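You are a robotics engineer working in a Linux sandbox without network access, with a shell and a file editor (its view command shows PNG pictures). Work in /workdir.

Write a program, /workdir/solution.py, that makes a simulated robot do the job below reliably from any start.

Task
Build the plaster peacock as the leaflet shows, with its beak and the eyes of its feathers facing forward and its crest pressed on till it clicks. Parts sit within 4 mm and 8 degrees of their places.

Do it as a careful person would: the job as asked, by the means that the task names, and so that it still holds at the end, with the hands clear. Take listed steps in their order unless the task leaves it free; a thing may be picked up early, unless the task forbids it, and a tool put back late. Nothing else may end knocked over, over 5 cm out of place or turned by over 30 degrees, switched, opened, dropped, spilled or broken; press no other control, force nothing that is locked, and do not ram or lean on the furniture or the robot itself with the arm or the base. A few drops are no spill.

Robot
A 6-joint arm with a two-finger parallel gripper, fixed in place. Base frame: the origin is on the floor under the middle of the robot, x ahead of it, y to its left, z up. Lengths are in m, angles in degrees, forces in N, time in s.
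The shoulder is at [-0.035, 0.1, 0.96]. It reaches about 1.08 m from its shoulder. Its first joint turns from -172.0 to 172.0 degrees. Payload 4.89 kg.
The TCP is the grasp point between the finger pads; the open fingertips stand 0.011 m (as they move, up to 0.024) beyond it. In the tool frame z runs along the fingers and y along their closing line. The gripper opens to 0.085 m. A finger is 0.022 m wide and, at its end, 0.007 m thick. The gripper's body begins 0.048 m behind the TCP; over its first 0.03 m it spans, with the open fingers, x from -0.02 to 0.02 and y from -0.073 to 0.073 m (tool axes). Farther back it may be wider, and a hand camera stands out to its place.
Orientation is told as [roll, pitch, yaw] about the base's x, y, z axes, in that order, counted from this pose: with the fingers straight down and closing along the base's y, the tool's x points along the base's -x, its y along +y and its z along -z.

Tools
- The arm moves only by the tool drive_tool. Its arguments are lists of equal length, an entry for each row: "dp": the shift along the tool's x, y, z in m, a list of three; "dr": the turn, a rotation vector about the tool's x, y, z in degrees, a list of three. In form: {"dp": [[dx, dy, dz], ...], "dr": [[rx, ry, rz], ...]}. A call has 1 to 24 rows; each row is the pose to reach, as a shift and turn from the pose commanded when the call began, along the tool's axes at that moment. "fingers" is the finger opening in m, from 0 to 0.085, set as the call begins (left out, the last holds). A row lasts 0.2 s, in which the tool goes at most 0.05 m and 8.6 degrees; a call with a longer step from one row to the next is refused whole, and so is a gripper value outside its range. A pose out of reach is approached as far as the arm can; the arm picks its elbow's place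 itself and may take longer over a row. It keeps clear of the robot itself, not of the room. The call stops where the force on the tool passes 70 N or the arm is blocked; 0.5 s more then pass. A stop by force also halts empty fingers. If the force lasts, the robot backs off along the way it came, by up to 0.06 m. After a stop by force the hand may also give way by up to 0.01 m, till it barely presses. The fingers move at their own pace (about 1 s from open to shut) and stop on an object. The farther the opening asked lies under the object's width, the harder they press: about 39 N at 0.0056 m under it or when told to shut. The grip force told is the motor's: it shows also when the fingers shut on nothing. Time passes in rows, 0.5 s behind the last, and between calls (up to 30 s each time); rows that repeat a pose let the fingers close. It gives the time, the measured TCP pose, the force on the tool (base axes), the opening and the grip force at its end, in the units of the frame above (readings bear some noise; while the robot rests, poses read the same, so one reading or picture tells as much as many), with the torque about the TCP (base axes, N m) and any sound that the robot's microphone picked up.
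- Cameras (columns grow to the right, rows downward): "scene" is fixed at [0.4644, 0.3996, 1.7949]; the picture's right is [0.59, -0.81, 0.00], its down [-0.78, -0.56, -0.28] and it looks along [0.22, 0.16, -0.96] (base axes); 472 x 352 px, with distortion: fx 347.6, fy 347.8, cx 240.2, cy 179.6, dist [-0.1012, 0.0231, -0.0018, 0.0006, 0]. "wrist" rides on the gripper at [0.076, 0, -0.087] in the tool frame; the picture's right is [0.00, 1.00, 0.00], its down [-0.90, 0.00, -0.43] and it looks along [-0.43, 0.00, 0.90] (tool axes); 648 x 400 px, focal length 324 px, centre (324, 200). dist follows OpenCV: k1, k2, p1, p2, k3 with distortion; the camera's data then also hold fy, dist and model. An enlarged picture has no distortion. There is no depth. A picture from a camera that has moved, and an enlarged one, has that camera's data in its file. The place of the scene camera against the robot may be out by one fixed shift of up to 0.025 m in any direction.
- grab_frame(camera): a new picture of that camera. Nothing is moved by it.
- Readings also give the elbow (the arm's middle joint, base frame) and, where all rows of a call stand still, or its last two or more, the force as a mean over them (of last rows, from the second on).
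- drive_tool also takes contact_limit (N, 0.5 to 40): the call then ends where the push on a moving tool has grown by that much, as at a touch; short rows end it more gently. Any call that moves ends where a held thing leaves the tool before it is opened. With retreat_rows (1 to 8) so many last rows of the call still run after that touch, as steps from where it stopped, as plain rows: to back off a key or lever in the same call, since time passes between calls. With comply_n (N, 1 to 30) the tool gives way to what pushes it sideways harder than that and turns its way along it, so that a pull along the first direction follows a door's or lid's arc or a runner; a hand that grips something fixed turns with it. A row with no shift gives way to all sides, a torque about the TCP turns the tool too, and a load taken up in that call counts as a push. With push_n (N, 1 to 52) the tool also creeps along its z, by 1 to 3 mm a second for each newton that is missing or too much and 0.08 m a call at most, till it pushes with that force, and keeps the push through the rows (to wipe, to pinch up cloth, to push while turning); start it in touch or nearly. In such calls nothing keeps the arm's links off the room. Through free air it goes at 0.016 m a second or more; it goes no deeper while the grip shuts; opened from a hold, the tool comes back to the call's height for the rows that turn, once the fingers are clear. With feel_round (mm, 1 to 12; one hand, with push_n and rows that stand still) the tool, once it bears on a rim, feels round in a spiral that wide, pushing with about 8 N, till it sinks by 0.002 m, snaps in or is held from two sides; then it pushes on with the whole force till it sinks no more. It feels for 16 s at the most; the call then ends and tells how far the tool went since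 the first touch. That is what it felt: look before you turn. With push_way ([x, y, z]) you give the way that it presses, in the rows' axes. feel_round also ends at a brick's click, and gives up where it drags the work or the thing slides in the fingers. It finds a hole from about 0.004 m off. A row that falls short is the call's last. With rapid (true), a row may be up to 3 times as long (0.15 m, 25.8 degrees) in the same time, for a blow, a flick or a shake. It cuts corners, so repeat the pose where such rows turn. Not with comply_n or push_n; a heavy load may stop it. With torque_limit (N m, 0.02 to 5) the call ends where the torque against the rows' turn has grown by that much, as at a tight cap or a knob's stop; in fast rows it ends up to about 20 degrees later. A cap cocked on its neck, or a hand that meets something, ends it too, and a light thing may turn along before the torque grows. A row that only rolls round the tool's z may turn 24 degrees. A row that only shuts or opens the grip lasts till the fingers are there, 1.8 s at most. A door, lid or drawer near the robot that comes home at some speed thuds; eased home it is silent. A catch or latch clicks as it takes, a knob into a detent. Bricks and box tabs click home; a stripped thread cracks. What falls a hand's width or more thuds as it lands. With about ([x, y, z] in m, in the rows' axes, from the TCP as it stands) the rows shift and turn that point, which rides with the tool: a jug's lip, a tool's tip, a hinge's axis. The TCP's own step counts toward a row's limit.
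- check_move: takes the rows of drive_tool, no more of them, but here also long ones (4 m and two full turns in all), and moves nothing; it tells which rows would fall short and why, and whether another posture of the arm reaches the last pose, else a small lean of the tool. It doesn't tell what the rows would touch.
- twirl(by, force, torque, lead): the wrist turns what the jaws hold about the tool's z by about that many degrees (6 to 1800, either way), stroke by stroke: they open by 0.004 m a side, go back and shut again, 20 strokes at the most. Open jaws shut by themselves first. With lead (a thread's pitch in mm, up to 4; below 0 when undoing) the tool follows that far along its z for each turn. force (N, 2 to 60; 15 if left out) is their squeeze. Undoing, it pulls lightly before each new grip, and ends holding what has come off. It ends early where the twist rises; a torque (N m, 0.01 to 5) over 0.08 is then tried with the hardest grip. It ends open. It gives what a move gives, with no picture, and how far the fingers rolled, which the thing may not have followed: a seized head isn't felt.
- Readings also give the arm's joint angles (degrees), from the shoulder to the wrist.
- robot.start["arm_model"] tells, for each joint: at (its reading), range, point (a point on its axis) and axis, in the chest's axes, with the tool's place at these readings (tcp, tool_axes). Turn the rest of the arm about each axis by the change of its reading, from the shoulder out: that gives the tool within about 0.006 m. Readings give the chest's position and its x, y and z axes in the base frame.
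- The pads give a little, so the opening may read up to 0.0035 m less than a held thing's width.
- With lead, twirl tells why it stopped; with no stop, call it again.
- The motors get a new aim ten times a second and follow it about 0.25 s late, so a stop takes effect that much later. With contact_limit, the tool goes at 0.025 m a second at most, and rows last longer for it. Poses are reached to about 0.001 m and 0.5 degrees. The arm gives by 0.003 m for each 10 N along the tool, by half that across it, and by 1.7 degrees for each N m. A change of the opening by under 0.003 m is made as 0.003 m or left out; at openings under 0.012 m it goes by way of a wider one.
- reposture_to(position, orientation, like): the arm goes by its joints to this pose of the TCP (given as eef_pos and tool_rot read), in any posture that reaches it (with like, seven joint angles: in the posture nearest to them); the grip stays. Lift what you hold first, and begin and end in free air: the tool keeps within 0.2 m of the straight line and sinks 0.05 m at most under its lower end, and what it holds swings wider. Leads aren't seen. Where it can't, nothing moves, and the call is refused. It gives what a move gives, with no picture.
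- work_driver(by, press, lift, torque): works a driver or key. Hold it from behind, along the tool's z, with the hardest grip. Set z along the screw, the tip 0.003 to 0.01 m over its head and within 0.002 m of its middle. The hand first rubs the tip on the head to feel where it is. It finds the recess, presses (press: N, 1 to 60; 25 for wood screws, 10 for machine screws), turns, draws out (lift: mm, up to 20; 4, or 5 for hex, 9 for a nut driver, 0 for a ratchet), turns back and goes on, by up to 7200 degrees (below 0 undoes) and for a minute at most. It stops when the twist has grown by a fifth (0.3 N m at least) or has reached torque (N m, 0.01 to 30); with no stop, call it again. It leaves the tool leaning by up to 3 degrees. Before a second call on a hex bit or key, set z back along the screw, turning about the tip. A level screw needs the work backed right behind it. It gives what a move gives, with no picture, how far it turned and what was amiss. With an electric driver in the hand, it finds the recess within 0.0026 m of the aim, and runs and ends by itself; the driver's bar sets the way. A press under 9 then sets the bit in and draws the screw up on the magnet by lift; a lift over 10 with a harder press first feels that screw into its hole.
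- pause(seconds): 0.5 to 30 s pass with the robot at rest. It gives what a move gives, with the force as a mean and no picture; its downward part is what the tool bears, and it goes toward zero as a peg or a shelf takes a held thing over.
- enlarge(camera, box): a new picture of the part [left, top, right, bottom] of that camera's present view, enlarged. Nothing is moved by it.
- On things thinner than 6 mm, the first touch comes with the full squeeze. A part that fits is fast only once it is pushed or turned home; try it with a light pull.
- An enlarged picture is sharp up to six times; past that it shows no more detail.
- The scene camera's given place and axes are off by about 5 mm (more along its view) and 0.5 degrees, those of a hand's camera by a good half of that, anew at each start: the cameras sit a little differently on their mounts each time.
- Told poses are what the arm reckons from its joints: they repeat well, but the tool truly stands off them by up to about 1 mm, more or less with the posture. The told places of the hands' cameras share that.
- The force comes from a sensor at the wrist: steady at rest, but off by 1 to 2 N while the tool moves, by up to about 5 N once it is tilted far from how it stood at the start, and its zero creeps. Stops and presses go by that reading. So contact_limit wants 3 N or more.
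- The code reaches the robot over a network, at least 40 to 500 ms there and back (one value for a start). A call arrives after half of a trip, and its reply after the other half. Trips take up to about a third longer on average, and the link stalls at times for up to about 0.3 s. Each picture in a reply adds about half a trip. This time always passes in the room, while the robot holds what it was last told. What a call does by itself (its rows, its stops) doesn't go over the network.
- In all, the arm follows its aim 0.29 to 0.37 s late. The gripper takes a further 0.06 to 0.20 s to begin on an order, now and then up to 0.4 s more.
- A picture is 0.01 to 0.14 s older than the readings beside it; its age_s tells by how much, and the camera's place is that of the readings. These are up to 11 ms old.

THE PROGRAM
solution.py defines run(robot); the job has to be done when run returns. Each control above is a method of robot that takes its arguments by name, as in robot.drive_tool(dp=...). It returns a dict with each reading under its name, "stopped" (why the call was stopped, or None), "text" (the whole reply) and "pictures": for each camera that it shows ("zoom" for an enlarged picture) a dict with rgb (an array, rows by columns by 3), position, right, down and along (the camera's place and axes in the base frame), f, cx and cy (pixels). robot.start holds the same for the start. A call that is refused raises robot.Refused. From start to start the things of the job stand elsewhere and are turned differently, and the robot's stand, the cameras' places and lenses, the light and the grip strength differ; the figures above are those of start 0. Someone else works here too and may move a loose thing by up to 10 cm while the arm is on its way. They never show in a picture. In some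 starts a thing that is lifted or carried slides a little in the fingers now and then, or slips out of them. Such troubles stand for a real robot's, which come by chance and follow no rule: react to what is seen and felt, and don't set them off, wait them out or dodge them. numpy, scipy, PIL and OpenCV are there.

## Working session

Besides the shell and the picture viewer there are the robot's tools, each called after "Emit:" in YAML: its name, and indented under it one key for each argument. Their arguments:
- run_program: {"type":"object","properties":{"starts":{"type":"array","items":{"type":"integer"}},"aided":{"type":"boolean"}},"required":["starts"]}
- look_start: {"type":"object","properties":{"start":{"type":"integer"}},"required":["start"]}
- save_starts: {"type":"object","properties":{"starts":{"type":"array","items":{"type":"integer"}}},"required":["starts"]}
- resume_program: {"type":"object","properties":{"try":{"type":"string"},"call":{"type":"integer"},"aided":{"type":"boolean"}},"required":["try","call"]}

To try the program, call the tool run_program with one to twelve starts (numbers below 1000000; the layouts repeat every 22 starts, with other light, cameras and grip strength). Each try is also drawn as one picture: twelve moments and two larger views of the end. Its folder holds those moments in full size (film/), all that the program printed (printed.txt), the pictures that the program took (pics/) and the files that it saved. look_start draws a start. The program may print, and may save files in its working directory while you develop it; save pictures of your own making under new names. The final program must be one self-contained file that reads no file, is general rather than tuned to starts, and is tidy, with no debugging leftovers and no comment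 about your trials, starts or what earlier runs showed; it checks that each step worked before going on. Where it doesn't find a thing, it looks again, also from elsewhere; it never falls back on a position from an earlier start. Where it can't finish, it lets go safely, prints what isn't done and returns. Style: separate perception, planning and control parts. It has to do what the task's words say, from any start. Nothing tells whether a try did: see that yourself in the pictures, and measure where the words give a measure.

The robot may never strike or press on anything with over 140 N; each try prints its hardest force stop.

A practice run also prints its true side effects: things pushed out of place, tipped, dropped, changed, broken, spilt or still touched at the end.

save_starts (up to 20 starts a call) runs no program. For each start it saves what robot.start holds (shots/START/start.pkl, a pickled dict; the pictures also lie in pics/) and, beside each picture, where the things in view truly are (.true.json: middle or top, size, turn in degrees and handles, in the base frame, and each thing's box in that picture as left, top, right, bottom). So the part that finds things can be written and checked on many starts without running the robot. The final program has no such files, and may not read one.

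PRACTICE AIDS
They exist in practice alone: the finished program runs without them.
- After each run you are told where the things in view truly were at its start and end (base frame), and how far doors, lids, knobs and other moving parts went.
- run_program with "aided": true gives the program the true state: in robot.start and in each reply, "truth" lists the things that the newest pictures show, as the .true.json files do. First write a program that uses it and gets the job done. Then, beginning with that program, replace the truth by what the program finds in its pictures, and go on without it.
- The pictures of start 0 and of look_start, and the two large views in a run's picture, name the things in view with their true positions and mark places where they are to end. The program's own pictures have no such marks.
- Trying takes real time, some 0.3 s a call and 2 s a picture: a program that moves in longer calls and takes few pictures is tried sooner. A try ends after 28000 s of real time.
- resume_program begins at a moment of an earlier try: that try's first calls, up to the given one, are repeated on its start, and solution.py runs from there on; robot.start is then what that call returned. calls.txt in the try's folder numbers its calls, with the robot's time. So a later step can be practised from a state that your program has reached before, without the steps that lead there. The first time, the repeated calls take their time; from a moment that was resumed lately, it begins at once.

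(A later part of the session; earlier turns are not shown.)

```bash
cd /workdir; cat src/b_kit.py; cat dev/debug.py
```

```text
# ============================================================================
# The kit and the hand: shapes in millimetres, the front toward -y and z up
# ============================================================================

# Where the pads can close on a thing: the middle, the closing line, the spots (tool x
# and z) where the middle may lie on the pads, and how much worse it is than the best way.
Pinch = namedtuple("Pinch", "middle line spots cost")


class Kind:
    """The shape of a thing, the paint that it is known by, and the ways to pinch it.

    `foot` is its height over the table when it stands; `pegged` says that it ends in a peg.
    """

    def __init__(self, name, paint, pieces, pinches=(), spacing=3 * MM, foot=0.0, pegged=False, turned=False):
        self.name, self.paint, self.pieces, self.pinches = name, paint, pieces, pinches
        self.spacing, self.foot, self.pegged, self.turned = spacing, foot, pegged, turned
        self.points = np.vstack([piece.points for piece in pieces])
        self.corners = box_corners(self.points.min(0), self.points.max(0))
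        self.centre = self.corners.mean(0)
        self.radius = np.linalg.norm(self.points - self.centre, axis=1).max()

    def skin(self):
        surfaces = [piece.surface(self.spacing) for piece in self.pieces]
        return thinned(np.vstack([self.points] + surfaces), self.spacing)

    def painted_centre(self):
        return np.vstack([piece.surface(self.spacing) for piece in self.pieces if piece.paint == self.paint]).mean(0)

    def painted_area(self):
        """The area that its paint covers in a picture, as a mean over all sides."""
        return ConvexHull(np.vstack([piece.points for piece in self.pieces if piece.paint == self.paint])).area / 4

    def rests(self):
        """The poses in which it can rest on a table at height zero, upright first."""
        facets, weight = ConvexHull(self.points).equations, self.painted_centre
        heights = -(facets[:, :3] @ weight + facets[:, 3])
        downs = [-UP]
        for index in np.argsort(heights)[:(heights < 1.3 * heights.min()).sum()]:
            down = facets[index, :3]
            overhang = (facets[:, :3] @ (weight + heights[index] * down) + facets[:, 3]).max()
            known = any(abs(down[2] - other[2]) < 0.3 if self.turned else down @ other > 0.7 for other in downs)
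            if overhang < 0.01 * MM and not known:
                downs.append(down)
        return [shift(z=self.foot)] + [self.laid(onto(down, -UP), 0.0) for down in downs[1:]]

    def laid(self, pose, level):
        """The pose raised or lowered till the thing touches a table."""
        return shift(z=level - moved(pose, self.points)[:, 2].min()) @ pose

    def spun(self, pose):
        """The poses that look the same as this one."""
        return [pose @ turn("z", angle) for angle in range(0, 360, 15)] if self.turned else [pose]


class Thing:
    """Something on the table or in the hand; `seat` tells where it is plugged in, if it is."""

    def __init__(self, kind, pose):
        self.kind, self.pose, self.seat = kind, pose, None

    @property
    def middle(self):
        return moved(self.pose, self.kind.centre)

    def home(self):
        """The pose at the bottom of its seat."""
        return min(self.kind.spun(self.seat.pose), key=lambda pose: gap(pose, self.pose)[1])

    def window(self, margin=10 * MM):
        """The corners of a box round it."""
        return moved(self.pose, box_corners(self.kind.corners[0] - margin, self.kind.corners[-1] + margin))

    def __str__(self):
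        return f"{self.kind.paint} feather" if self.kind.name == "feather" else self.kind.name


FAN = shift(0, 42 * MM, 34 * MM)
FAN_RADIUS, SOCKET_STEP = 62, 20
SOCKET_DEPTH, BLOCK_DEPTH = 24 * MM, 20 * MM
BLOCK_SOCKETS = [shift(x * MM, 0, 10 * MM) for x in (-90, -30, 30, 90)]


def make_plinth():
    def arc(radius, low, high, count):
        angles = np.radians(np.linspace(low, high, count))
        return np.c_[radius * np.cos(angles), 34 + radius * np.sin(angles)]

    foot = np.r_[arc(FAN_RADIUS, 0, 22.5, 7), [(FAN_RADIUS, 23)]]
    pieces = [Piece("teal", np.r_[slab(arc(FAN_RADIUS, 22.5, 157.5, 37), 32, 52),
                                  slab(arc(FAN_RADIUS - 1, 22.5, 157.5, 37), 31, 53)]),
              Piece("teal", slab(np.r_[foot, foot * (-1, 1)], 31, 53), traced=False),
              Piece("white", np.vstack([ring(rx, ry, z, count=48, power=3) for rx, ry, z in
                                        ((105, 78, 0), (105.2, 78.2, 13), (100.2, 73, 23))]), slack=1.7 * MM),
              Piece("white", box_corners((-5, -23, 23), (5, -1, 33)), traced=False)]
    mouth = slab([(-4.3, FAN_RADIUS - 0.11), (0, FAN_RADIUS + 0.05), (4.3, FAN_RADIUS - 0.11)], -4.3, 4.3)
    for k in range(-3, 4):
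        pieces.append(Piece("dark", moved(shift(0, 42, 34) @ turn("y", k * SOCKET_STEP), mouth)))
    for x, z in arc(54, 10, 170, 17):
        pieces.append(Piece("gold", slab(ring(2.75, 2.75, 0, z, 12) + (x, 0, 0), 30.6, 30.7)))
    pinches = [Pinch((0, 42, 80), (0, 1, 0), [(0, 0)], 0), Pinch((0, -12, 29), (1, 0, 0), [(0, 21), (6, 21.5)], 1)]
    return Kind("plinth", "teal", pieces, pinches, 5 * MM)


def make_feather(paint):
    half = [(4.5, 30), (17.5, 74), (19.1, 82), (20.4, 90), (20.15, 98), (17.7, 108), (11.7, 116), (3.6, 120)]
    rim = [(side * x, z) for x, z in half for side in (-1, 1)]
    face = [(side * (x - 0.8), z - 0.8 * (z > 100)) for x, z in half for side in (-1, 1)]
    pieces = [Piece(paint, np.r_[slab(rim, -3.2, 3.2), slab(face, -4, 4)]),
              Piece(paint, box_corners((-4, -4, 0), (4, 4, 30)))]
    for shade, rx, rz, z, y in (("white", 14.5, 18, 94.7, -4.4), ("teal", 11.4, 14.4, 93.6, -4.5),
                                ("dark", 6.3, 7.7, 92.6, -4.65)):
        pieces.append(Piece(shade, slab(ring(rx, rz, 0, z), y - 0.02, y)))
    pinches = [Pinch((0, 0, 94), (0, 1, 0), [(0, 0), (0, 12)], 0),
               Pinch((0, 0, 93), (1, 0, 0), [(0, 20), (9.3, 20.3), (-9.3, 20.3)], 2)]
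    return Kind("feather", paint, pieces, pinches, foot=10 * MM, pegged=True)


def make_body():
    pieces = [Piece("blue", ovoid((24.7, 36.7, 27.35), (0, 0, 20.2), 0, 43)),
              Piece("dark", box_corners((-5.37, -16.37, 43), (5.37, -5.63, 43.03))),
              Piece("dark", box_corners((-5.4, -11.4, -0.03), (5.4, 11.4, 0)))]
    for side, (x, y, z, ry, rz) in itertools.product((-1, 1), (
            (19.5, -0.4, 32.4, 19.3, 5.75), (21.8, 3.4, 26.3, 18.4, 5.5), (22.1, 7.8, 19.9, 16.4, 5))):
        pieces.append(Piece("green", ovoid((3.4, ry, rz), (side * x, y, z), 0, 43, 16), traced=False))
    pinches = [Pinch((0, 0, 22), (turn("z", yaw) @ turn("y", roll))[:3, 0], [(0, 10)], np.hypot(yaw, roll) / 15)
               for yaw in (0, -15, 15) for roll in (0, -15, 15)]
    return Kind("body", "blue", pieces, pinches + [Pinch((0, 0, 21), (0, 1, 0), [(0, 6)], 3)])


def make_neck():
    rings = [ring(r, r, z, y, 16) for z, r, y in ((17.6, 9.25, 0), (26, 10.6, -0.2), (36, 9.55, -3.1),
                                                  (46, 8.05, -3), (56, 7.1, -0.45), (68, 6.75, 2.3))]
    pieces = [Piece("blue", np.r_[lower, upper]) for lower, upper in zip(rings, rings[1:])]
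    pieces += [Piece("blue", ovoid((8.85, 11.35, 9.5), (0, -0.95, 74.2), 0, 81.2, 24)),
               Piece("white", box_corners((-4.9, -4.9, 0), (4.9, 4.9, 17.6))),
               Piece("white", np.vstack([ring(r, r, z, count=12) for r, z in ((3, 81.2), (3, 87.5), (2, 88.5))])),
               Piece("yellow", np.r_[slab(ring(3.75, 3.75, 0, 73.3, 12), -11, -11),
                                     slab(ring(0.5, 0.5, 0, 70.8, 6), -22.5, -22.5)])]
    pinches = [Pinch((0, -1, 74), (1, 0, 0), [(0, 4), (0, 14)], 0)]
    pinches += [Pinch((0, -2.5, z), turn("z", roll)[:3, 0], [(0, 17), (6.5, 19.5), (-6.5, 19.5)], 1)
                for z in (31, 40) for roll in (0, 34, 79, 101, 146)]
    return Kind("neck", "blue", pieces, pinches, pegged=True)


def make_crest():
    pieces = [Piece("gold", np.r_[ring(6.9, 6.9, 0), ring(6.9, 6.9, 7.7)]),
              Piece("gold", np.r_[ring(6.9, 6.9, 7.7), ring(8.95, 8.95, 16), ring(7.1, 7.1, 19)], slack=0.4 * MM),
              Piece("dark", np.r_[ring(3.2, 3.2, -0.03, count=12), ring(3.2, 3.2, 0, count=12)])]
    pinches = [Pinch((0, 0, 14), (1, 0, 0), [(0, 13), (0, 17), (7, 20), (-7, 20)], 0)]
    return Kind("crest", "gold", pieces, pinches, turned=True)


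def make_block():
    pieces = [Piece("wood", box_corners((-120, -35, 29.9), (120, 35, 30)), slack=MM),
              Piece("side", box_corners((-120, -35, 0), (120, 35, 29.9)), traced=False)]
    for x in (socket[0, 3] / MM for socket in BLOCK_SOCKETS):
        pieces.append(Piece("dark", box_corners((x - 5, -5, 30), (x + 5, 5, 30.03))))
    return Kind("block", "wood", pieces, spacing=6 * MM)


def make_leaflet():
    board = [(x, y + thickness, z) for x in (-210, 210) for y, z in ((0, 0), (135, 265)) for thickness in (0, 3)]
    stand = box_corners((-210, 3, 0), (210, 193, 3))
    pieces = [Piece("white", board, slack=2 * MM), Piece("white", stand, traced=False)]
    return Kind("leaflet", "white", pieces, spacing=10 * MM)


PLINTH, BODY, NECK, CREST = make_plinth(), make_body(), make_neck(), make_crest()
BLOCK, LEAFLET = make_block(), make_leaflet()
GREEN, YELLOW, PINK, PURPLE = (make_feather(paint) for paint in ("green", "yellow", "pink", "purple"))


def fan_socket(number):
    return FAN @ turn("y", number * SOCKET_STEP) @ shift(z=FAN_RADIUS * MM - SOCKET_DEPTH)


# A step of the leaflet: what goes on what, where, and how far it slides in.
Step = namedtuple("Step", "kind host places depth")
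STEPS = [Step(GREEN, PLINTH, [fan_socket(-3), fan_socket(3)], SOCKET_DEPTH),
         Step(YELLOW, PLINTH, [fan_socket(-2), fan_socket(2)], SOCKET_DEPTH),
         Step(PINK, PLINTH, [fan_socket(-1), fan_socket(1)], SOCKET_DEPTH),
         Step(PURPLE, PLINTH, [fan_socket(0)], SOCKET_DEPTH),
         Step(BODY, PLINTH, [shift(0, -12 * MM, 23 * MM)], 10 * MM),
         Step(NECK, BODY, [shift(0, -11 * MM, 25.4 * MM)], 17.6 * MM),
         Step(CREST, NECK, [shift(z=81.2 * MM)], 7.3 * MM)]


class Seat:
    """A place on a host where a part is plugged in along its own z."""

    def __init__(self, host, place, depth):
        self.host, self.place, self.depth = host, place, depth

    @property
    def pose(self):
        return self.host.pose @ self.place


def block_seats(things):
    return [Seat(block, socket @ turn("z", yaw), BLOCK_DEPTH) for block in things if block.kind is BLOCK
            for socket in BLOCK_SOCKETS for yaw in (0, 90, 180, 270)]


WIDEST = 85 * MM
CAMERA = rigid((turn("y", -25.52) @ turn("z", 90))[:3, :3], (76 * MM, 0, -87 * MM))


def fingertip(opening):
    """How far the fingertips stand beyond the TCP."""
    return 24 * MM - 0.93 * (57 * MM - math.sqrt((57 * MM) ** 2 - (opening / 2 - 5 * MM) ** 2))


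@functools.lru_cache(maxsize=None)
def hand_boxes(opening):
    """The low and high corners of boxes round the hand in the tool frame, the two pads first."""
    half, tip = opening / 2 / MM, fingertip(opening) / MM
    fingers = [((-11, half, tip - 38), (11, half + 8, tip)),
               ((-14, half + 4, tip - 46), (14, half + 16, tip - 22)),
               ((-20, half + 2, tip - 72), (20, min(half + 35, 75), tip - 42))]
    boxes = [box for (x0, y0, z0), (x1, y1, z1) in fingers
             for box in (((x0, y0, z0), (x1, y1, z1)), ((x0, -y1, z0), (x1, -y0, z1)))]
    boxes += [((-20, -73, -82), (20, 73, -47)), ((-38, -46, -142), (38, 46, -64)), ((-65, -25, -136), (-37, 25, -84)),
              ((57, -23, -111), (106, 23, -64)), ((30, -23, -126), (70, 23, -90)), ((-47, -47, -200), (47, 47, -142))]
    return np.array(boxes).transpose(1, 0, 2) * MM


@functools.lru_cache(maxsize=None)
def hand_kind(opening):
    """The parts of the hand that its camera can see."""
    low, high = hand_boxes(opening)[:, :8] / MM
    return Kind("hand", "hand", [Piece("hand", box_corners(a, b)) for a, b in zip(low, high)])


import pickle as _pk,time as _tm,sys as _sys,traceback as _tb
np.set_printoptions(precision=1,suppress=True,linewidth=200)
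SC=np.array([1e3]*3+[1]*3);LOG=[];RIGS=[];T0=_tm.time();REC=[];CALLS=[0]
def D(*a): print('%4.0f c%d'%(_tm.time()-T0,CALLS[0]),*a,file=open('debug.txt','a'))
def wrap(owner,name):
    def deco(f):
        old=getattr(owner,name) if owner else globals()[name]
        new=lambda *a,**k: f(old,*a,**k)
        setattr(owner,name,new) if owner else globals().__setitem__(name,new)
    return deco
def caller(n=3): return _sys._getframe(n).f_code.co_name
@wrap(Rig,'__init__')
def _(old,s,robot):
    class R:
        start=robot.start;Refused=robot.Refused
        def __getattr__(_,n): return getattr(robot,n)
        def enlarge(_,**k):
            r=robot.enlarge(**k);TRUTH.append(r.get('truth'));return r
    old(s,R());RIGS.append(s)
TRUTH=[]
def terr(t,i):
    T=TRUTH[i]
    if not T: return ''
    T=T.get('things',T) if isinstance(T,dict) else T
    if isinstance(T,dict): T=[x for v in T.values() for x in (v['things'] if isinstance(v,dict) else v)]
    c=[x for x in T if t.kind.name in x['name']]
    if not c: return ''
    x=min(c,key=lambda x:np.linalg.norm(x['centre']-t.middle))
    return f" TRUE {(x['centre']-t.middle)@t.pose[:3,:3]*1e3} tilt {x['tilt']}/{lean(t.pose[:3,2]):.1f}"

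@wrap(Rig,'look')
def _(old,s,points=None):
    p=old(s,points);CALLS[0]+=1
    LOG.append((caller(),cv2.imencode('.png',(p.rgb*255+.5).astype(np.uint8))[1],p.camera,p.f,p.centre,s.arm.pose,s.arm.width,[(str(t),t.pose) for t in s.world.things],p.told));p.index=len(LOG)-1
    return p
@wrap(Arm,'note')
def _(old,s,reply):
    if not hasattr(s,'pose'): return old(s,reply)
    CALLS[0]+=1
    extra=[l for l in reply['text'].split('\n') if l and not l.startswith(('clock','eef','tool','joint','elbow','chest','ft_','force','gripper','finger','mean force'))]
    extra=[l for l in extra if any(w in l.lower() for w in ('sound','click','thud','crack','left','short','hear','block'))]
    if extra: D('      SAYS',[l[:140] for l in extra])
    return old(s,reply)
@wrap(None,'recognise')
def _(old,kind,picture,point,level,others):
    t,sc=old(kind,picture,point,level,others);REC.append((picture.index,str(t),point,level,[(str(o),o.pose) for o in others]))
    if sc<.8 and sc>.55 or t.pose[2,2]<.9 and sc>.55: D(f'  #{picture.index} recognise {t} {sc:.2f} at {t.middle*1e3} yaw {heading(t.pose[:,0]):.0f} up {t.pose[2,2]:.2f}')
    return t,sc
def fitlog(name,pics):
    @wrap(None,name)
    def _(old,t,*a,**k):
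        p0=t.pose;m=old(t,*a,**k);pp=a[pics];pp=pp if isinstance(pp,list) else [pp]
        for p in pp if caller() not in('refine','seat_in_blocks') and not(caller()=='judge' and not any(t.seat.place is q for q in PLACES)) else []: LOG[p.index]=LOG[p.index][:7]+([(str(t),t.pose)]+[(str(o),p.load.get(o,o).pose) for o in RIGS[0].world.things if o is not t and not(o.kind is t.kind and gap(o.pose,p0)[0]<.004)],)+LOG[p.index][8:]
        ref=t.home() if name=='fit_seated' else p0
        if caller() not in('refine','seat_in_blocks') and not(caller()=='judge' and not any(t.seat.place is q for q in PLACES)): D(f'    #{[p.index for p in pp]} {name} {t} {m.share:.2f}/{m.expected}',untwist(inverse(ref)@t.pose)*SC,terr(t,pp[-1].index))
        return m
fitlog('on_table',0);fitlog('in_block',0);fitlog('fit_seated',0);fitlog('fit_held',1)
@wrap(Rig,'nose')
def _(old,s,tool,stride,limit):
    r=old(s,tool,stride,limit);f=_sys._getframe(2)
    if 'seat' in f.f_locals and s.held:
        h=f.f_locals['seat'].pose@f.f_locals['spin'];D('    nose',limit,r,'off',untwist(inverse(h)@s.held.pose)*SC,'F',s.arm.force@h[:3,:3],'sq %.0f'%s.arm.squeeze)
    elif r: D('    nose',caller(),limit,'touched; short by',untwist(inverse(tool)@s.arm.pose)*SC,'F',s.arm.force)
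    return r
@wrap(Arm,'follow')
def _(old,s,poses,**k):
    r=old(s,poses,**k)
    if not r and not k and gap(s.pose,poses[-1])[0]>2.5*MM: D('    SHORT',caller(),len(poses),untwist(inverse(poses[-1])@s.pose)*SC,joints_for(s.pose,50))
    return r
@wrap(Scout,'review')
def _(old,s,t):
    old(s,t);D('  review',t,untwist(inverse(t.seat.pose)@t.pose)*SC,terr(t,len(LOG)-1))
@wrap(Hands,'close_on')
def _(old,s,t,g):
    try: old(s,t,g)
    finally: D('  close_on',t,'cost %.2f'%g.cost,'tool',untwist(g.tool@turn('x',180))*SC,'w %.1f/%.1f'%(s.arm.width*1e3,g.width*1e3),'sq %.0f'%s.arm.squeeze)
@wrap(Hands,'take')
def _(old,s,t,seats,k): D('TAKE',t,len(seats),t.middle*1e3);old(s,t,seats,k)
@wrap(Hands,'put')
def _(old,s,seats,k): D('PUT',s.rig.held,len(seats));old(s,seats,k)
@wrap(Hands,'slide_plinth')
def _(old,s,g,poses): D('SLIDE',untwist(poses[0])*SC,untwist(poses[-1])*SC);old(s,g,poses)
@wrap(Job,'take_stock')
def _(old,s): D('STOCK');old(s);D('  missing',[k.paint for k in s.scout.missing()],'blocks',len(s.world.all_of(BLOCK)),'corr',untwist(s.rig.arm.correction)*SC)
@wrap(Trouble,'__init__')
def _(old,s,*a):
    old(s,*a)
    if caller()!='plan_path': D('TROUBLE',*a)
@wrap(None,'run')
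def _(old,robot):
    try: old(robot)
    finally:
        w=RIGS[0].world;D('END')
        _pk.dump(TRUTH,open('truth.pkl','wb'));_pk.dump(LOG,open('log.pkl','wb'));_pk.dump((REC,[(str(t),t.pose) for t in w.things],w.level,np.packbits(w.table.usable),np.packbits(w.table.outline),RIGS[0].arm.correction),open('world.pkl','wb'))
Job.MOST_TROUBLES=4
STATES={};PLACES=[p for st in STEPS for p in st.places]
@wrap(Job,'advance')
def _(old,s,step):
    w=s.world
    if not s.rig.held:
        ix=lambda p:next((i for i,q in enumerate(PLACES) if q is p),p)
        STATES[CALLS[0]]=([(str(t),t.pose,t.seat and (w.things.index(t.seat.host) if t.seat.host in w.things else -1,ix(t.seat.place),t.seat.depth)) for t in w.things],w.level,np.packbits(w.table.usable),np.packbits(w.table.outline),s.rig.arm.correction,s.rig.arm.mount,s.scout.azimuth,s.site_ready)
        _pk.dump(STATES,open('states.pkl','wb'))
    old(s,step)
```

```bash
cd /workdir; cat dev/brief.py dev/lg.sh; python dev/brief.py 032 | cut -c1-200 | head -120
```

```text
# one-screen digest of debug runs
import sys,glob,re,numpy as np
for d in sum((sorted(glob.glob(f'/workdir/runs/{a}*')) for a in sys.argv[1:]),[]):
    print('==',d[14:]);seq=[];L=[re.sub(' +',' ',l.strip()) for l in open(d+'/debug.txt')]
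    for l in L:
        m=re.search(r'(on_table|fit_held|fit_seated|in_block) (.*?) ([\d.]+)/(\d+) \[',l)
        if 'TAKE' in l: seq.append(' '+l.split()[3][:2])
        elif 'SLIDE' in l: seq.append(' SLIDE')
        elif m:
            tr=re.search(r'TRUE \[(.*?)\] tilt (\d+)/([\d.]+)',l)
            far=tr and m[1]!='fit_seated' and (np.linalg.norm(np.array(tr[1].split(),float))>3.5)
            if float(m[3])<.6 and 'leaflet' not in l or far: print('  ',l[:150])
        elif 'nose 5 ' in l and 'off' in l:
            o=np.array(re.search(r'off \[(.*?)\]',l)[1].split(),float)
            seq.append('.' if o[2]<4.5 else '!')
        elif any(w in l for w in('TROUBLE','SHORT sweep','touched','SAYS','missing','review')) and 'nose press' not in l and 'nose set_down' not in l: print('  ',l[:150])
        elif 'close_on' in l and int(l.split()[-1])<14: print('  ',l[:150])
    print('  ',''.join(seq),'|',L[-1])
#!/bin/bash
cut -c1-175 runs/$1/debug.txt | awk '/nose (8|4) False/{next} {print}' | sed 's/  */ /g'
== 032_start134
   9 c5 SHORT sweep 10 [ 1.5 -0.7 -1.9 -0.4 -0.1 -0. ] [ 53.2 -9.1 94.4 103.2 91. 4.4]
   73 c35 missing [] blocks 2 corr [ 0.5 0.8 -6.7 -0.4 -0. 0.2]
   94 c39 #[22] on_table plinth 0.05/206 [-2.3 0.7 -0.2 -0. -0.1 0.5] TRUE [-18.4 46.7 0.3] tilt 0/0.1
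   94 c39 TROUBLE the plinth is not where it was
   104 c44 #[23, 24] on_table plinth 0.12/445 [-22.4 17.4 -0.1 -0.2 -0.1 -1.1] TRUE [ 0.6 29.7 0.3] tilt 0/0.2
   159 c72 missing [] blocks 2 corr [ 0.5 0.8 -6.7 -0.4 -0. 0.2]
   342 c140 review green feather [ 0.7 -0.1 0.2 0.1 -0.2 0. ] TRUE [-0.4 0.5 -0.1] tilt 0/0.2
   423 c167 review green feather [ 0.5 0.3 0.1 -0. 0. -1.6] TRUE [-0.4 -0.2 0. ] tilt 0/0.1
   866 c321 SHORT sweep 16 [-1.7 -0.8 1.7 -0.1 0.1 0.3] [ 48. 53.2 21.4 75.2 100.5 -95.3]
   1205 c431 SAYS ['heard: snap']
    SLIDE SLIDE gr. gr. gr. gr. ye. ye. pi. pi. pu. bo!. ne. cr. | 1224 c438 END
== 032_start139
   82 c37 missing [] blocks 2 corr [-1.1 2. -2. -0.1 0.3 0.1]
   152 c61 SHORT sweep 13 [-1.3 -1.8 1.3 0.2 0.1 0.2] [39.1 62.9 26.6 89.3 89.9 84. ]
   362 c133 review green feather [-0.2 -0.2 0.1 0. -0.1 0.9] TRUE [-0. 0.3 -0.5] tilt 0/0.1
   507 c180 #[65] fit_held yellow feather 0.85/79 [ 1.3 -0. -0. -0. -0.7 0.1] TRUE [-1.2 0.4 -5.2] tilt 40/41.0
   512 c182 #[66] fit_held yellow feather 0.82/79 [-0.2 -0.1 0. -0. 0.1 -0.1] TRUE [-1.5 0.8 -5.2] tilt 39/39.9
   668 c231 #[79] fit_held pink feather 0.79/82 [-3.4 -0.5 -0.1 -0.2 1.8 0.7] TRUE [ 2.3 0.3 -8.4] tilt 1/1.6
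   683 c235 #[81] fit_held pink feather 0.84/81 [ 0.1 0.1 0. 0. -0. -0. ] TRUE [ 1.8 -0. -8.4] tilt 19/19.9
   689 c237 #[82] fit_held pink feather 0.78/81 [-0.1 0.1 -0. 0. 0. -0.1] TRUE [ 1.8 0.2 -8.2] tilt 19/19.9
   1140 c368 TROUBLE there is no way to take the neck
   1157 c375 #[124, 125] on_table plinth 0.58/279 [-0.2 0. -0.2 -0.1 -0.1 -0.2] TRUE [-0.1 0.5 -0.3] tilt 0/0.1
   1184 c388 missing [] blocks 2 corr [-1.1 2. -2. -0.1 0.3 0.1]
   1380 c476 SAYS ['heard: snap']
    bo SLIDE gr. gr. gr. ye! ye. pi!. pi. pu! bo bo. ne ne ne. cr. | 1398 c484 END
== 032_start146
   63 c33 missing [] blocks 2 corr [ 7.4 -2.6 -3. 0.4 0.3 0.3]
   159 c67 #[29] fit_held crest 0.54/135 [-0.2 0.3 0.1 -0. 0.1 0. ] TRUE [-1.1 -0.8 0.6] tilt 16/0.2
   302 c128 review green feather [-0.6 -0.8 -0.1 -2.8 0.2 1.3] TRUE [ 0.5 0.3 -0.5] tilt 3/2.7
   405 c170 #[58] fit_held yellow feather 0.76/51 [ 0.6 -0.2 0. -0.1 -0.3 1.1] TRUE [ 0.7 -0.2 -5.3] tilt 2/0.7
   425 c177 #[61] fit_held yellow feather 0.84/45 [ 1.9 -0.1 0. -0.5 -1.3 1.3] TRUE [ 2.5 -0.2 -10.1] tilt 37/39.1
   429 c179 #[62] fit_held yellow feather 0.85/46 [ 0.1 -0. -0. -0. -0.1 0.1] TRUE [ 2.1 0.1 -10. ] tilt 38/39.7
   518 c211 #[70] fit_held yellow feather 0.81/69 [ 0.2 0.1 0. -0.1 -0.1 0.2] TRUE [-0.6 -0.1 -4.4] tilt 2/0.1
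   523 c213 #[71] fit_held yellow feather 0.81/72 [-4.6 0.3 -0.2 0.1 2.4 0.1] TRUE [ 1.8 0.4 -3.8] tilt 2/2.3
   531 c217 #[72] fit_held yellow feather 0.77/70 [-3.6 0.4 -0. 0.2 1.8 0.2] TRUE [ 3.6 -0.9 0.2] tilt 4/1.9
   567 c229 review yellow feather [ 0.9 -0.6 0.1 0. -0.2 0.5] TRUE [ 0.2 0.3 -0.6] tilt 0/0.2
   764 c302 SHORT sweep 21 [-0.3 0.4 -2.7 -0.2 0.4 0. ] [62.4 61.3 12.6 75.5 78.7 94.2]
   799 c316 review pink feather [-1.2 -0.8 0.3 -0. 0.3 -0.9] TRUE [ 1.1 1.1 -0.8] tilt 0/0.3
   840 c335 #[106] fit_held pink feather 0.93/59 [ 1.6 0. 0.1 -0.1 -0.9 -0. ] TRUE [ 1.8 0.7 -3.7] tilt 19/19.4
   845 c337 #[107] fit_held pink feather 0.93/59 [ 0. 0.1 -0. -0. -0. 0.1] TRUE [ 1.5 -0.1 -3.3] tilt 20/19.7
   943 c375 review purple feather [-0.4 -0. -0.1 4.1 0.3 -0.3] TRUE [ 0.7 0.6 -0.3] tilt 4/4.2
   1000 c395 #[127] fit_held purple feather 0.69/48 [ 7.2 0.3 0.1 0.3 -3.8 0.2] TRUE [-2.1 0.5 -7.2] tilt 4/3.6
   1005 c397 #[128] fit_held purple feather 0.77/48 [ 0.1 -0.1 -0. 0.1 -0.1 0.8] TRUE [-2. 0.9 -7.1] tilt 1/0.4
   1299 c516 SAYS ['heard: snap']
    SLIDE cr gr. gr. gr. ye!. ye!!. ye. pi. pi. pi. pu. pu!. bo. ne. cr. | 1315 c524 END
== 032_start150
   67 c34 missing [] blocks 2 corr [-0.4 -0.3 2.2 -0.1 0.4 0. ]
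   399 c139 review green feather [-0.4 0.2 0.1 -0.1 -0. 0.2] TRUE [ 0.4 0.2 -0.4] tilt 0/0.1
   652 c216 SHORT sweep 20 [ 2.2 -0.3 -2. -0.5 -0.2 -0. ] [ 63.7 43.3 68.3 131. 96. 17.3]
   696 c233 review yellow feather [-0.4 -0.6 -0.2 -0.2 0.2 1.8] TRUE [ 0.2 0.6 -0.5] tilt 0/0.2
   1121 c363 review purple feather [ 0. -1. 0.3 0. -0.3 -0.2] TRUE [ 0.1 0.8 -0.5] tilt 0/0.2
   1196 c392 #[108, 109] on_table plinth 0.52/151 [ 0.4 -0.1 -0.5 -0.3 -0. 0.1] TRUE [-0.3 0.2 0.2] tilt 0/0.3
   1518 c534 SAYS ['heard: snap']
    bo SLIDE gr. gr. gr. ye. ye. ye. pi. pi. pu. pu. bo. ne ne ne. cr. | 1537 c541 END
```

```bash
cd /workdir; dev/lg.sh 032_start150 | sed -n '/TAKE neck/,$p' | head -70; echo; dev/lg.sh 032_start139 | sed -n '/TAKE neck/,$p' | head -50
```

```text
1266 c423 TAKE neck 1 [495.8 536.3 784.5]
1276 c427 #[119] on_table neck 0.95/140 [-1.3 0.2 0.4 -0.1 -0.2 0.7] TRUE [-0.6 0.2 -0.9] tilt 0/0.2
1288 c432 close_on neck cost 1.12 tool [ 3. 2.5 56. -9.8 18.4 55.4] w 19.2/20.1 sq 22
1296 c434 #[120] fit_held neck 0.70/107 [-0.2 0.7 0.7 -0.2 0.2 -0.2] TRUE [-0.4 0.1 -1.2] tilt 0/0.4
1296 c434 PUT neck 1
1314 c438 #[122] fit_held neck 0.82/118 [-0.2 -0.4 0. -0.5 0.3 -0. ] TRUE [-0.5 -0.5 -1.6] tilt 0/0.9
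1320 c440 nose set_down 3 touched; short by [-2.5 0.1 -8.7 0.2 0.2 -0. ] F [-0.5 -0.1 -0.5]
1323 c442 TAKE neck 1 [706. 404. 784.5]
1332 c448 #124 recognise neck 0.93 at [719.8 367.2 748.9] yaw 21 up -0.03
1340 c454 #[126] on_table neck 0.96/154 [ 0.4 0.4 0.4 0. -0.2 0.1] TRUE [-0.1 -0.1 -1.1] tilt 91/91.3
1348 c459 close_on neck cost 1.47 tool [-14.8 1.8 44.6 -43.8 4.2 163.6] w 22.4/22.6 sq 21
1351 c461 #[127] fit_held neck 0.95/105 [ 0.7 -0.1 1.1 -0.3 -1.3 0.4] TRUE [ 0.9 0.2 -1.5] tilt 91/89.8
1351 c461 PUT neck 1
1363 c466 #[129] fit_held neck 0.87/106 [ 0.1 -0. -0.1 -0. -0. 0. ] TRUE [ 1.2 0.2 -1.7] tilt 2/0.2
1367 c468 nose set_down 3 touched; short by [-4.6 0.3 -8. -0.2 0. -0. ] F [-0.7 0.4 -1.2]
1371 c470 TAKE neck 1 [718. 360. 784.5]
1377 c475 #[131] on_table neck 0.94/128 [ 0.2 0. 0.2 -0.3 0. 0.4] TRUE [-0.3 -0.1 -0.7] tilt 0/0.3
1385 c480 close_on neck cost 0.00 tool [ 0. -1. 78. -0. 0. -90.] w 17.6/17.4 sq 19
1388 c482 #[132] fit_held neck 0.93/135 [-0.2 -0.5 1.2 0.1 0.2 0.2] TRUE [-0.4 -0.1 -1. ] tilt 0/0.1
1388 c482 PUT neck 1
1401 c487 #[134] fit_held neck 0.86/114 [-0.3 0. -0. 0.1 0.2 -0. ] TRUE [ 0.4 0.5 -1.6] tilt 1/1.6
1401 c487 #[133] fit_seated body 0.94/63 [-0.3 -0.1 -0.7 0.2 0.2 0.3] TRUE [0.3 0.7 0. ] tilt 0/0.4
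1408 c489 #[135] fit_held neck 0.80/100 [ 0.2 0.1 0.1 0.1 -0.2 0. ] TRUE [ 0.4 0.1 -1.3] tilt 0/0.5
1408 c489 #[135] fit_seated body 0.88/57 [-0.4 0.2 -0.2 0.6 0.1 1. ] TRUE [ 0.5 0.6 -0.5] tilt 0/0.5
1417 c491 nose 5 True off [-0.3 -0.3 0.4 0.1 -0.1 -0.1] F [ 1. 0.2 -0.1] sq 20
1419 c492 nose 7 False off [-0.4 -0.5 0.4 0. -0.1 -0.1] F [1.4 1.3 5.4] sq 19
1422 c494 SHORT line 8 [-0.2 -0.2 3.5 0. 0. 0. ] [ 47.2 45.7 58.8 104.2 90.2 142. ]
1429 c499 #[136, 137] on_table plinth 0.61/183 [ 0. -0.6 -0.2 -0.1 0.1 0.3] TRUE [ 0.1 0.3 -0.1] tilt 0/0.2
1429 c499 #[136, 137] fit_seated neck 0.95/122 [-0.4 -0.3 -0.2 -0.7 -0.4 -0.1] TRUE [ 0.3 0.4 -0.3] tilt 0/0.3
1433 c499 TAKE crest 1 [586.9 414.5 749.8]
1444 c503 #[139] on_table crest 0.92/143 [-1.3 -2. 0. 0. -0. 0. ] TRUE [ 0.2 0.5 -0.8] tilt 0/0.0
1449 c507 close_on crest cost 0.10 tool [ 0.2 0. 31. -0. -0. 90. ] w 18.8/17.6 sq 22
1454 c509 #[140] fit_held crest 0.89/149 [ 0.2 0.1 0.5 0.6 -0.3 -0. ] TRUE [ 0.2 1. -1.1] tilt 0/0.9
1454 c509 PUT crest 1
1474 c516 #[142] fit_held crest 0.65/149 [ 0. 0.1 -0. 0.1 -0. -0. ] TRUE [ 0.7 0.2 -1.1] tilt 0/0.5
1474 c516 #[141] fit_seated neck 0.92/53 [-0.6 0. 0.5 -0.5 0.2 0.4] TRUE [ 0.1 0.1 -0.9] tilt 0/0.4
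1482 c518 #[143] fit_held crest 0.64/159 [-0. 0.1 -0. 0. 0. -0. ] TRUE [-0.2 0.2 -0.1] tilt 1/0.1
1482 c518 #[143] fit_seated neck 1.00/53 [-0.2 0.3 0.2 -0.5 -0. -0.1] TRUE [-0.1 -0.1 -0.6] tilt 0/0.2
1490 c520 nose 5 True off [ 0.4 -0.2 1.6 -0.2 -0.2 0.1] F [-0.8 0.9 -0.1] sq 22
1494 c521 nose 7 False off [ 0.8 -0.3 1.4 -0.1 0.1 0.2] F [-0.8 0.8 6.6] sq 22
1499 c523 SHORT line 8 [ 0. -0.6 4.8 0. 0. 0. ] [47.5 44.5 55.6 99.8 91. 81.6]
1507 c528 #[144, 145] on_table plinth 0.64/166 [-0.5 0.6 -0. -0.1 0.4 -0.2] TRUE [ 0.3 -0.3 -0.3] tilt 0/0.4
1507 c528 #[144, 145] fit_seated crest 0.84/153 [ 1. -0.3 1.4 -0.6 0.9 0. ] TRUE [-0.1 -0.2 -0.7] tilt 0/1.3
1515 c533 nose press 5 touched; short by [-0. -0.3 -7.7 -0.1 -0.1 0.3] F [-1.4 -0.4 -0.3]
1518 c534 SAYS ['heard: snap']
1518 c534 nose press 14 touched; short by [ -0.4 -0.1 -11.1 0. -0.4 0.3] F [-1.7 -0.7 0.4]
1528 c540 #[146, 147] on_table plinth 0.68/229 [ 0.4 -0.5 -0.3 -0.1 0. -0.2] TRUE [0.3 0.1 0. ] tilt 0/0.1
1528 c540 #[146, 147] fit_seated pink feather 0.96/254 [ 0.3 -0.2 1. -0.1 -2.8 -0.2] TRUE [ 0.3 0.1 -0.1] tilt 23/22.8
1529 c540 #[146, 147] fit_seated pink feather 0.97/247 [-0.8 0.6 1. -0.1 2.8 0.8] TRUE [-0.5 0.1 -0.3] tilt 23/22.8
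1529 c540 #[146, 147] fit_seated purple feather 0.96/251 [ 0.3 -0.3 1.2 -2.6 0. 0.2] TRUE [-0.4 0.1 -1. ] tilt 3/2.7
1529 c540 #[146, 147] fit_seated yellow feather 0.91/198 [-0.1 0. 1.1 0.2 -2.5 0. ] TRUE [ 0.4 0.4 -0.5] tilt 43/42.5
1530 c540 #[146, 147] fit_seated yellow feather 0.98/259 [-0.2 -0.5 0.9 -0.3 2.6 0.9] TRUE [-0.8 0.9 -0.7] tilt 43/42.6
1530 c540 #[146, 147] fit_seated green feather 0.97/265 [-0.5 0.4 0.9 -0.2 2.8 0.8] TRUE [-0.1 1.3 -0.4] tilt 63/62.9
1531 c540 #[146, 147] fit_seated green feather 0.84/167 [ 0.5 -0.5 1.1 0.4 -3. 0.7] TRUE [-0.2 0. 0. ] tilt 63/62.9
1532 c540 #[146, 147] fit_seated body 0.86/65 [ 0.9 -0.6 1.5 -0.9 1.3 1.3] TRUE [-1. 1.4 -2. ] tilt 0/1.7
1532 c540 #[146, 147] fit_seated neck 0.89/70 [-0. -1.1 -2.7 -0.2 -3.1 -0.1] TRUE [-0.4 0.5 0.3] tilt 0/2.1
1533 c540 #[146, 147] fit_seated crest 0.89/83 [-0. 0.9 1.5 -1.8 -0.5 -0. ] TRUE [ 0.3 -0.4 -0.6] tilt 0/0.7
1537 c541 END

1123 c363 TAKE neck 1 [582.8 797.1 784.7]
1138 c368 #[123] on_table neck 0.92/132 [-0.4 1.3 0.3 0.2 0.2 -6.7] TRUE [ 0.7 -0.3 -1. ] tilt 0/0.2
1140 c368 TROUBLE there is no way to take the neck
1140 c368 STOCK
1157 c375 #[124, 125] on_table plinth 0.58/279 [-0.2 0. -0.2 -0.1 -0.1 -0.2] TRUE [-0.1 0.5 -0.3] tilt 0/0.1
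1166 c379 #[126, 127] on_table plinth 0.86/324 [ 0.2 0. -0.3 -0.1 -0.1 0.1] TRUE [-0.2 0.4 -0.2] tilt 0/0.1
1166 c379 #[126, 127] fit_seated pink feather 1.00/401 [ 0.4 0.6 0.6 -0. -3.1 0.9] TRUE [ 0.6 -0.1 0.2] tilt 23/23.1
1166 c379 #[126, 127] fit_seated pink feather 0.98/402 [-0.7 -0.2 0.8 -0.2 3. -0.2] TRUE [-0.2 0.3 -0.1] tilt 23/22.9
1166 c379 #[126, 127] fit_seated yellow feather 0.98/387 [-0.6 -0.8 0.9 -0.2 3. -0.5] TRUE [-0.7 0.9 -0.9] tilt 43/42.9
1167 c379 #[126, 127] fit_seated yellow feather 0.97/387 [ 0.4 -0.1 0.7 -0.3 -3.2 1. ] TRUE [0.5 0. 0.1] tilt 43/43.3
1167 c379 #[126, 127] fit_seated green feather 0.99/354 [-0.9 -0.6 1. -0.4 3.2 -0.9] TRUE [ 0.2 0.7 -0.7] tilt 63/63.1
1167 c379 #[126, 127] fit_seated green feather 1.00/353 [-0. 0.4 1. -0.2 -3.3 1.3] TRUE [ 1. 0.1 -0.5] tilt 63/63.3
1167 c379 #[126, 127] fit_seated body 0.97/183 [ 0.4 1.1 -1.5 1. -0.7 -1.4] TRUE [-0.3 -0.3 0.8] tilt 0/1.2
1167 c379 #[126, 127] fit_seated purple feather 0.99/398 [-0.4 0.2 0.5 -0.1 -0. 0.7] TRUE [-0. -0.1 -0.5] tilt 0/0.2
1184 c388 #[128, 132, 133] on_table block 0.99/210 [-0.5 -2.6 -0.1 -0. 0. 0.3] 
1184 c388 #[128, 132, 133] on_table block 0.99/365 [ 0. -0.3 0.1 -0. -0. 0. ] 
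1184 c388 missing [] blocks 2 corr [-1.1 2. -2. -0.1 0.3 0.1]
1185 c388 TAKE neck 1 [581.7 797.2 784.8]
1196 c393 #[135] on_table neck 0.92/130 [ 0.9 0.1 0.3 0.1 0.1 -14.1] TRUE [ 0.5 -0.3 -1. ] tilt 0/0.2
1206 c398 #[137] on_table neck 0.94/108 [ 0.1 -1.2 0.2 -0.3 0. -0.3] TRUE [ 0.5 0.6 -0.9] tilt 0/0.3
1211 c402 close_on neck cost 1.13 tool [ -4.9 6. 49.1 -4.9 -9.2 -55.9] w 20.2/20.8 sq 16
1216 c404 #[138] fit_held neck 0.93/115 [-1.2 -0.8 1.6 -1.4 2.3 4.2] TRUE [-0.1 1. -2.5] tilt 2/2.4
1216 c404 PUT neck 1
1231 c410 #[142] fit_held neck 0.94/115 [-0. 0.1 0.1 0.1 0. 0.2] TRUE [-0.2 0.9 -2.4] tilt 0/0.2
1236 c412 nose set_down 3 touched; short by [ 1.6 -0.5 -11. -0.4 0.2 0. ] F [0.3 0.6 0.7]
1240 c414 TAKE neck 1 [338. 736. 784.7]
1249 c420 #[146] on_table neck 0.91/127 [-0.3 0.8 0.1 -0.1 -0.1 1.9] TRUE [-0.8 0.2 -0.8] tilt 0/0.2
1255 c424 close_on neck cost 0.00 tool [ 0. -1. 78. -0. 0. -90.] w 17.6/17.4 sq 18
1260 c426 #[147] fit_held neck 0.92/133 [ 0.5 0.3 1. 0.4 -0.3 0.2] TRUE [-0.2 0.7 -1.4] tilt 0/0.2
1260 c426 PUT neck 1
1275 c431 #[149] fit_held neck 0.83/109 [ 0.3 -0.2 0.1 -0.1 -0.2 0. ] TRUE [-0.5 0.2 -1.1] tilt 1/1.3
1275 c431 #[148] fit_seated body 0.93/60 [ 0.9 0.3 -1.7 -0.6 -1.3 -2.8] TRUE [-0.6 -0.2 1.1] tilt 0/1.5
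1285 c433 #[150] fit_held neck 0.82/94 [-0.3 0.2 0.1 0.2 0.2 0.1] TRUE [-0. 0.7 -1.6] tilt 1/0.9
1285 c433 #[150] fit_seated body 0.96/55 [ 0. 0.1 -3. -1.6 -0.3 -1.2] TRUE [-0.1 -0.4 2.3] tilt 0/1.8
1296 c435 nose 5 True off [ 0.1 -0.4 3.5 -0.2 -0.2 0.1] F [0.4 0.7 0.7] sq 18
1299 c436 nose 7 True off [ 0.2 -0.4 3.5 -0.2 -0.2 0.1] F [0.7 0.6 0.7] sq 18
1310 c443 #[151, 152] on_table plinth 0.94/266 [ 0.1 0.2 -0.5 -0.3 -0. 0.4] TRUE [-0.3 0.1 0. ] tilt 0/0.3
1310 c443 #[151, 152] fit_seated neck 0.96/162 [ 0.1 -0.2 2.1 2.2 0.1 -0.6] TRUE [ 0.1 0.1 -0. ] tilt 0/0.4
1315 c443 TAKE crest 1 [600.4 497.8 750. ]
1327 c448 #[155] on_table crest 0.99/143 [-0.6 1.1 0. 0. 0. 0. ] TRUE [ 0.5 0.2 -1. ] tilt 0/0.0
1332 c452 close_on crest cost 0.10 tool [ 0.2 0. 31. -0. 0. -90. ] w 18.4/17.6 sq 19
1335 c454 #[156] fit_held crest 0.98/139 [ 0.1 0.3 1.1 -0. -0.1 0. ] TRUE [-0. 0.1 -1.6] tilt 0/0.3
1335 c454 PUT crest 1
1342 c458 #[158] fit_held crest 0.91/127 [ 0. -0.4 -0.1 -0.4 -0. 0. ] TRUE [ 0. 0.3 -0.9] tilt 1/0.3
1342 c458 #[157] fit_seated neck 0.85/53 [-0.9 0.3 2. 2.5 1. 0.8] TRUE [ 0.2 -0.3 0.1] tilt 0/0.9
1348 c460 #[159] fit_held crest 0.84/149 [-0. 0.1 0. -0.1 0. 0. ] TRUE [-0.2 -0.3 -1.5] tilt 1/0.9
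1348 c460 #[159] fit_seated neck 0.95/41 [-0. 0. 2.4 2.1 0.2 -0.1] TRUE [ 0.1 -0.3 -0.4] tilt 0/0.3
1354 c462 nose 5 True off [-0.1 -0.2 2. -0.2 -0.1 0. ] F [0.1 0.1 1.3] sq 19
1357 c463 nose 7 True off [-0.2 0. 2. -0.2 -0.1 0. ] F [0.1 0.4 1.3] sq 19
1367 c470 #[160, 161] on_table plinth 0.89/175 [-0.2 -0.3 -0.3 -0.5 -0.1 -0.3] TRUE [-0.1 0.2 -0.2] tilt 0/0.5
```

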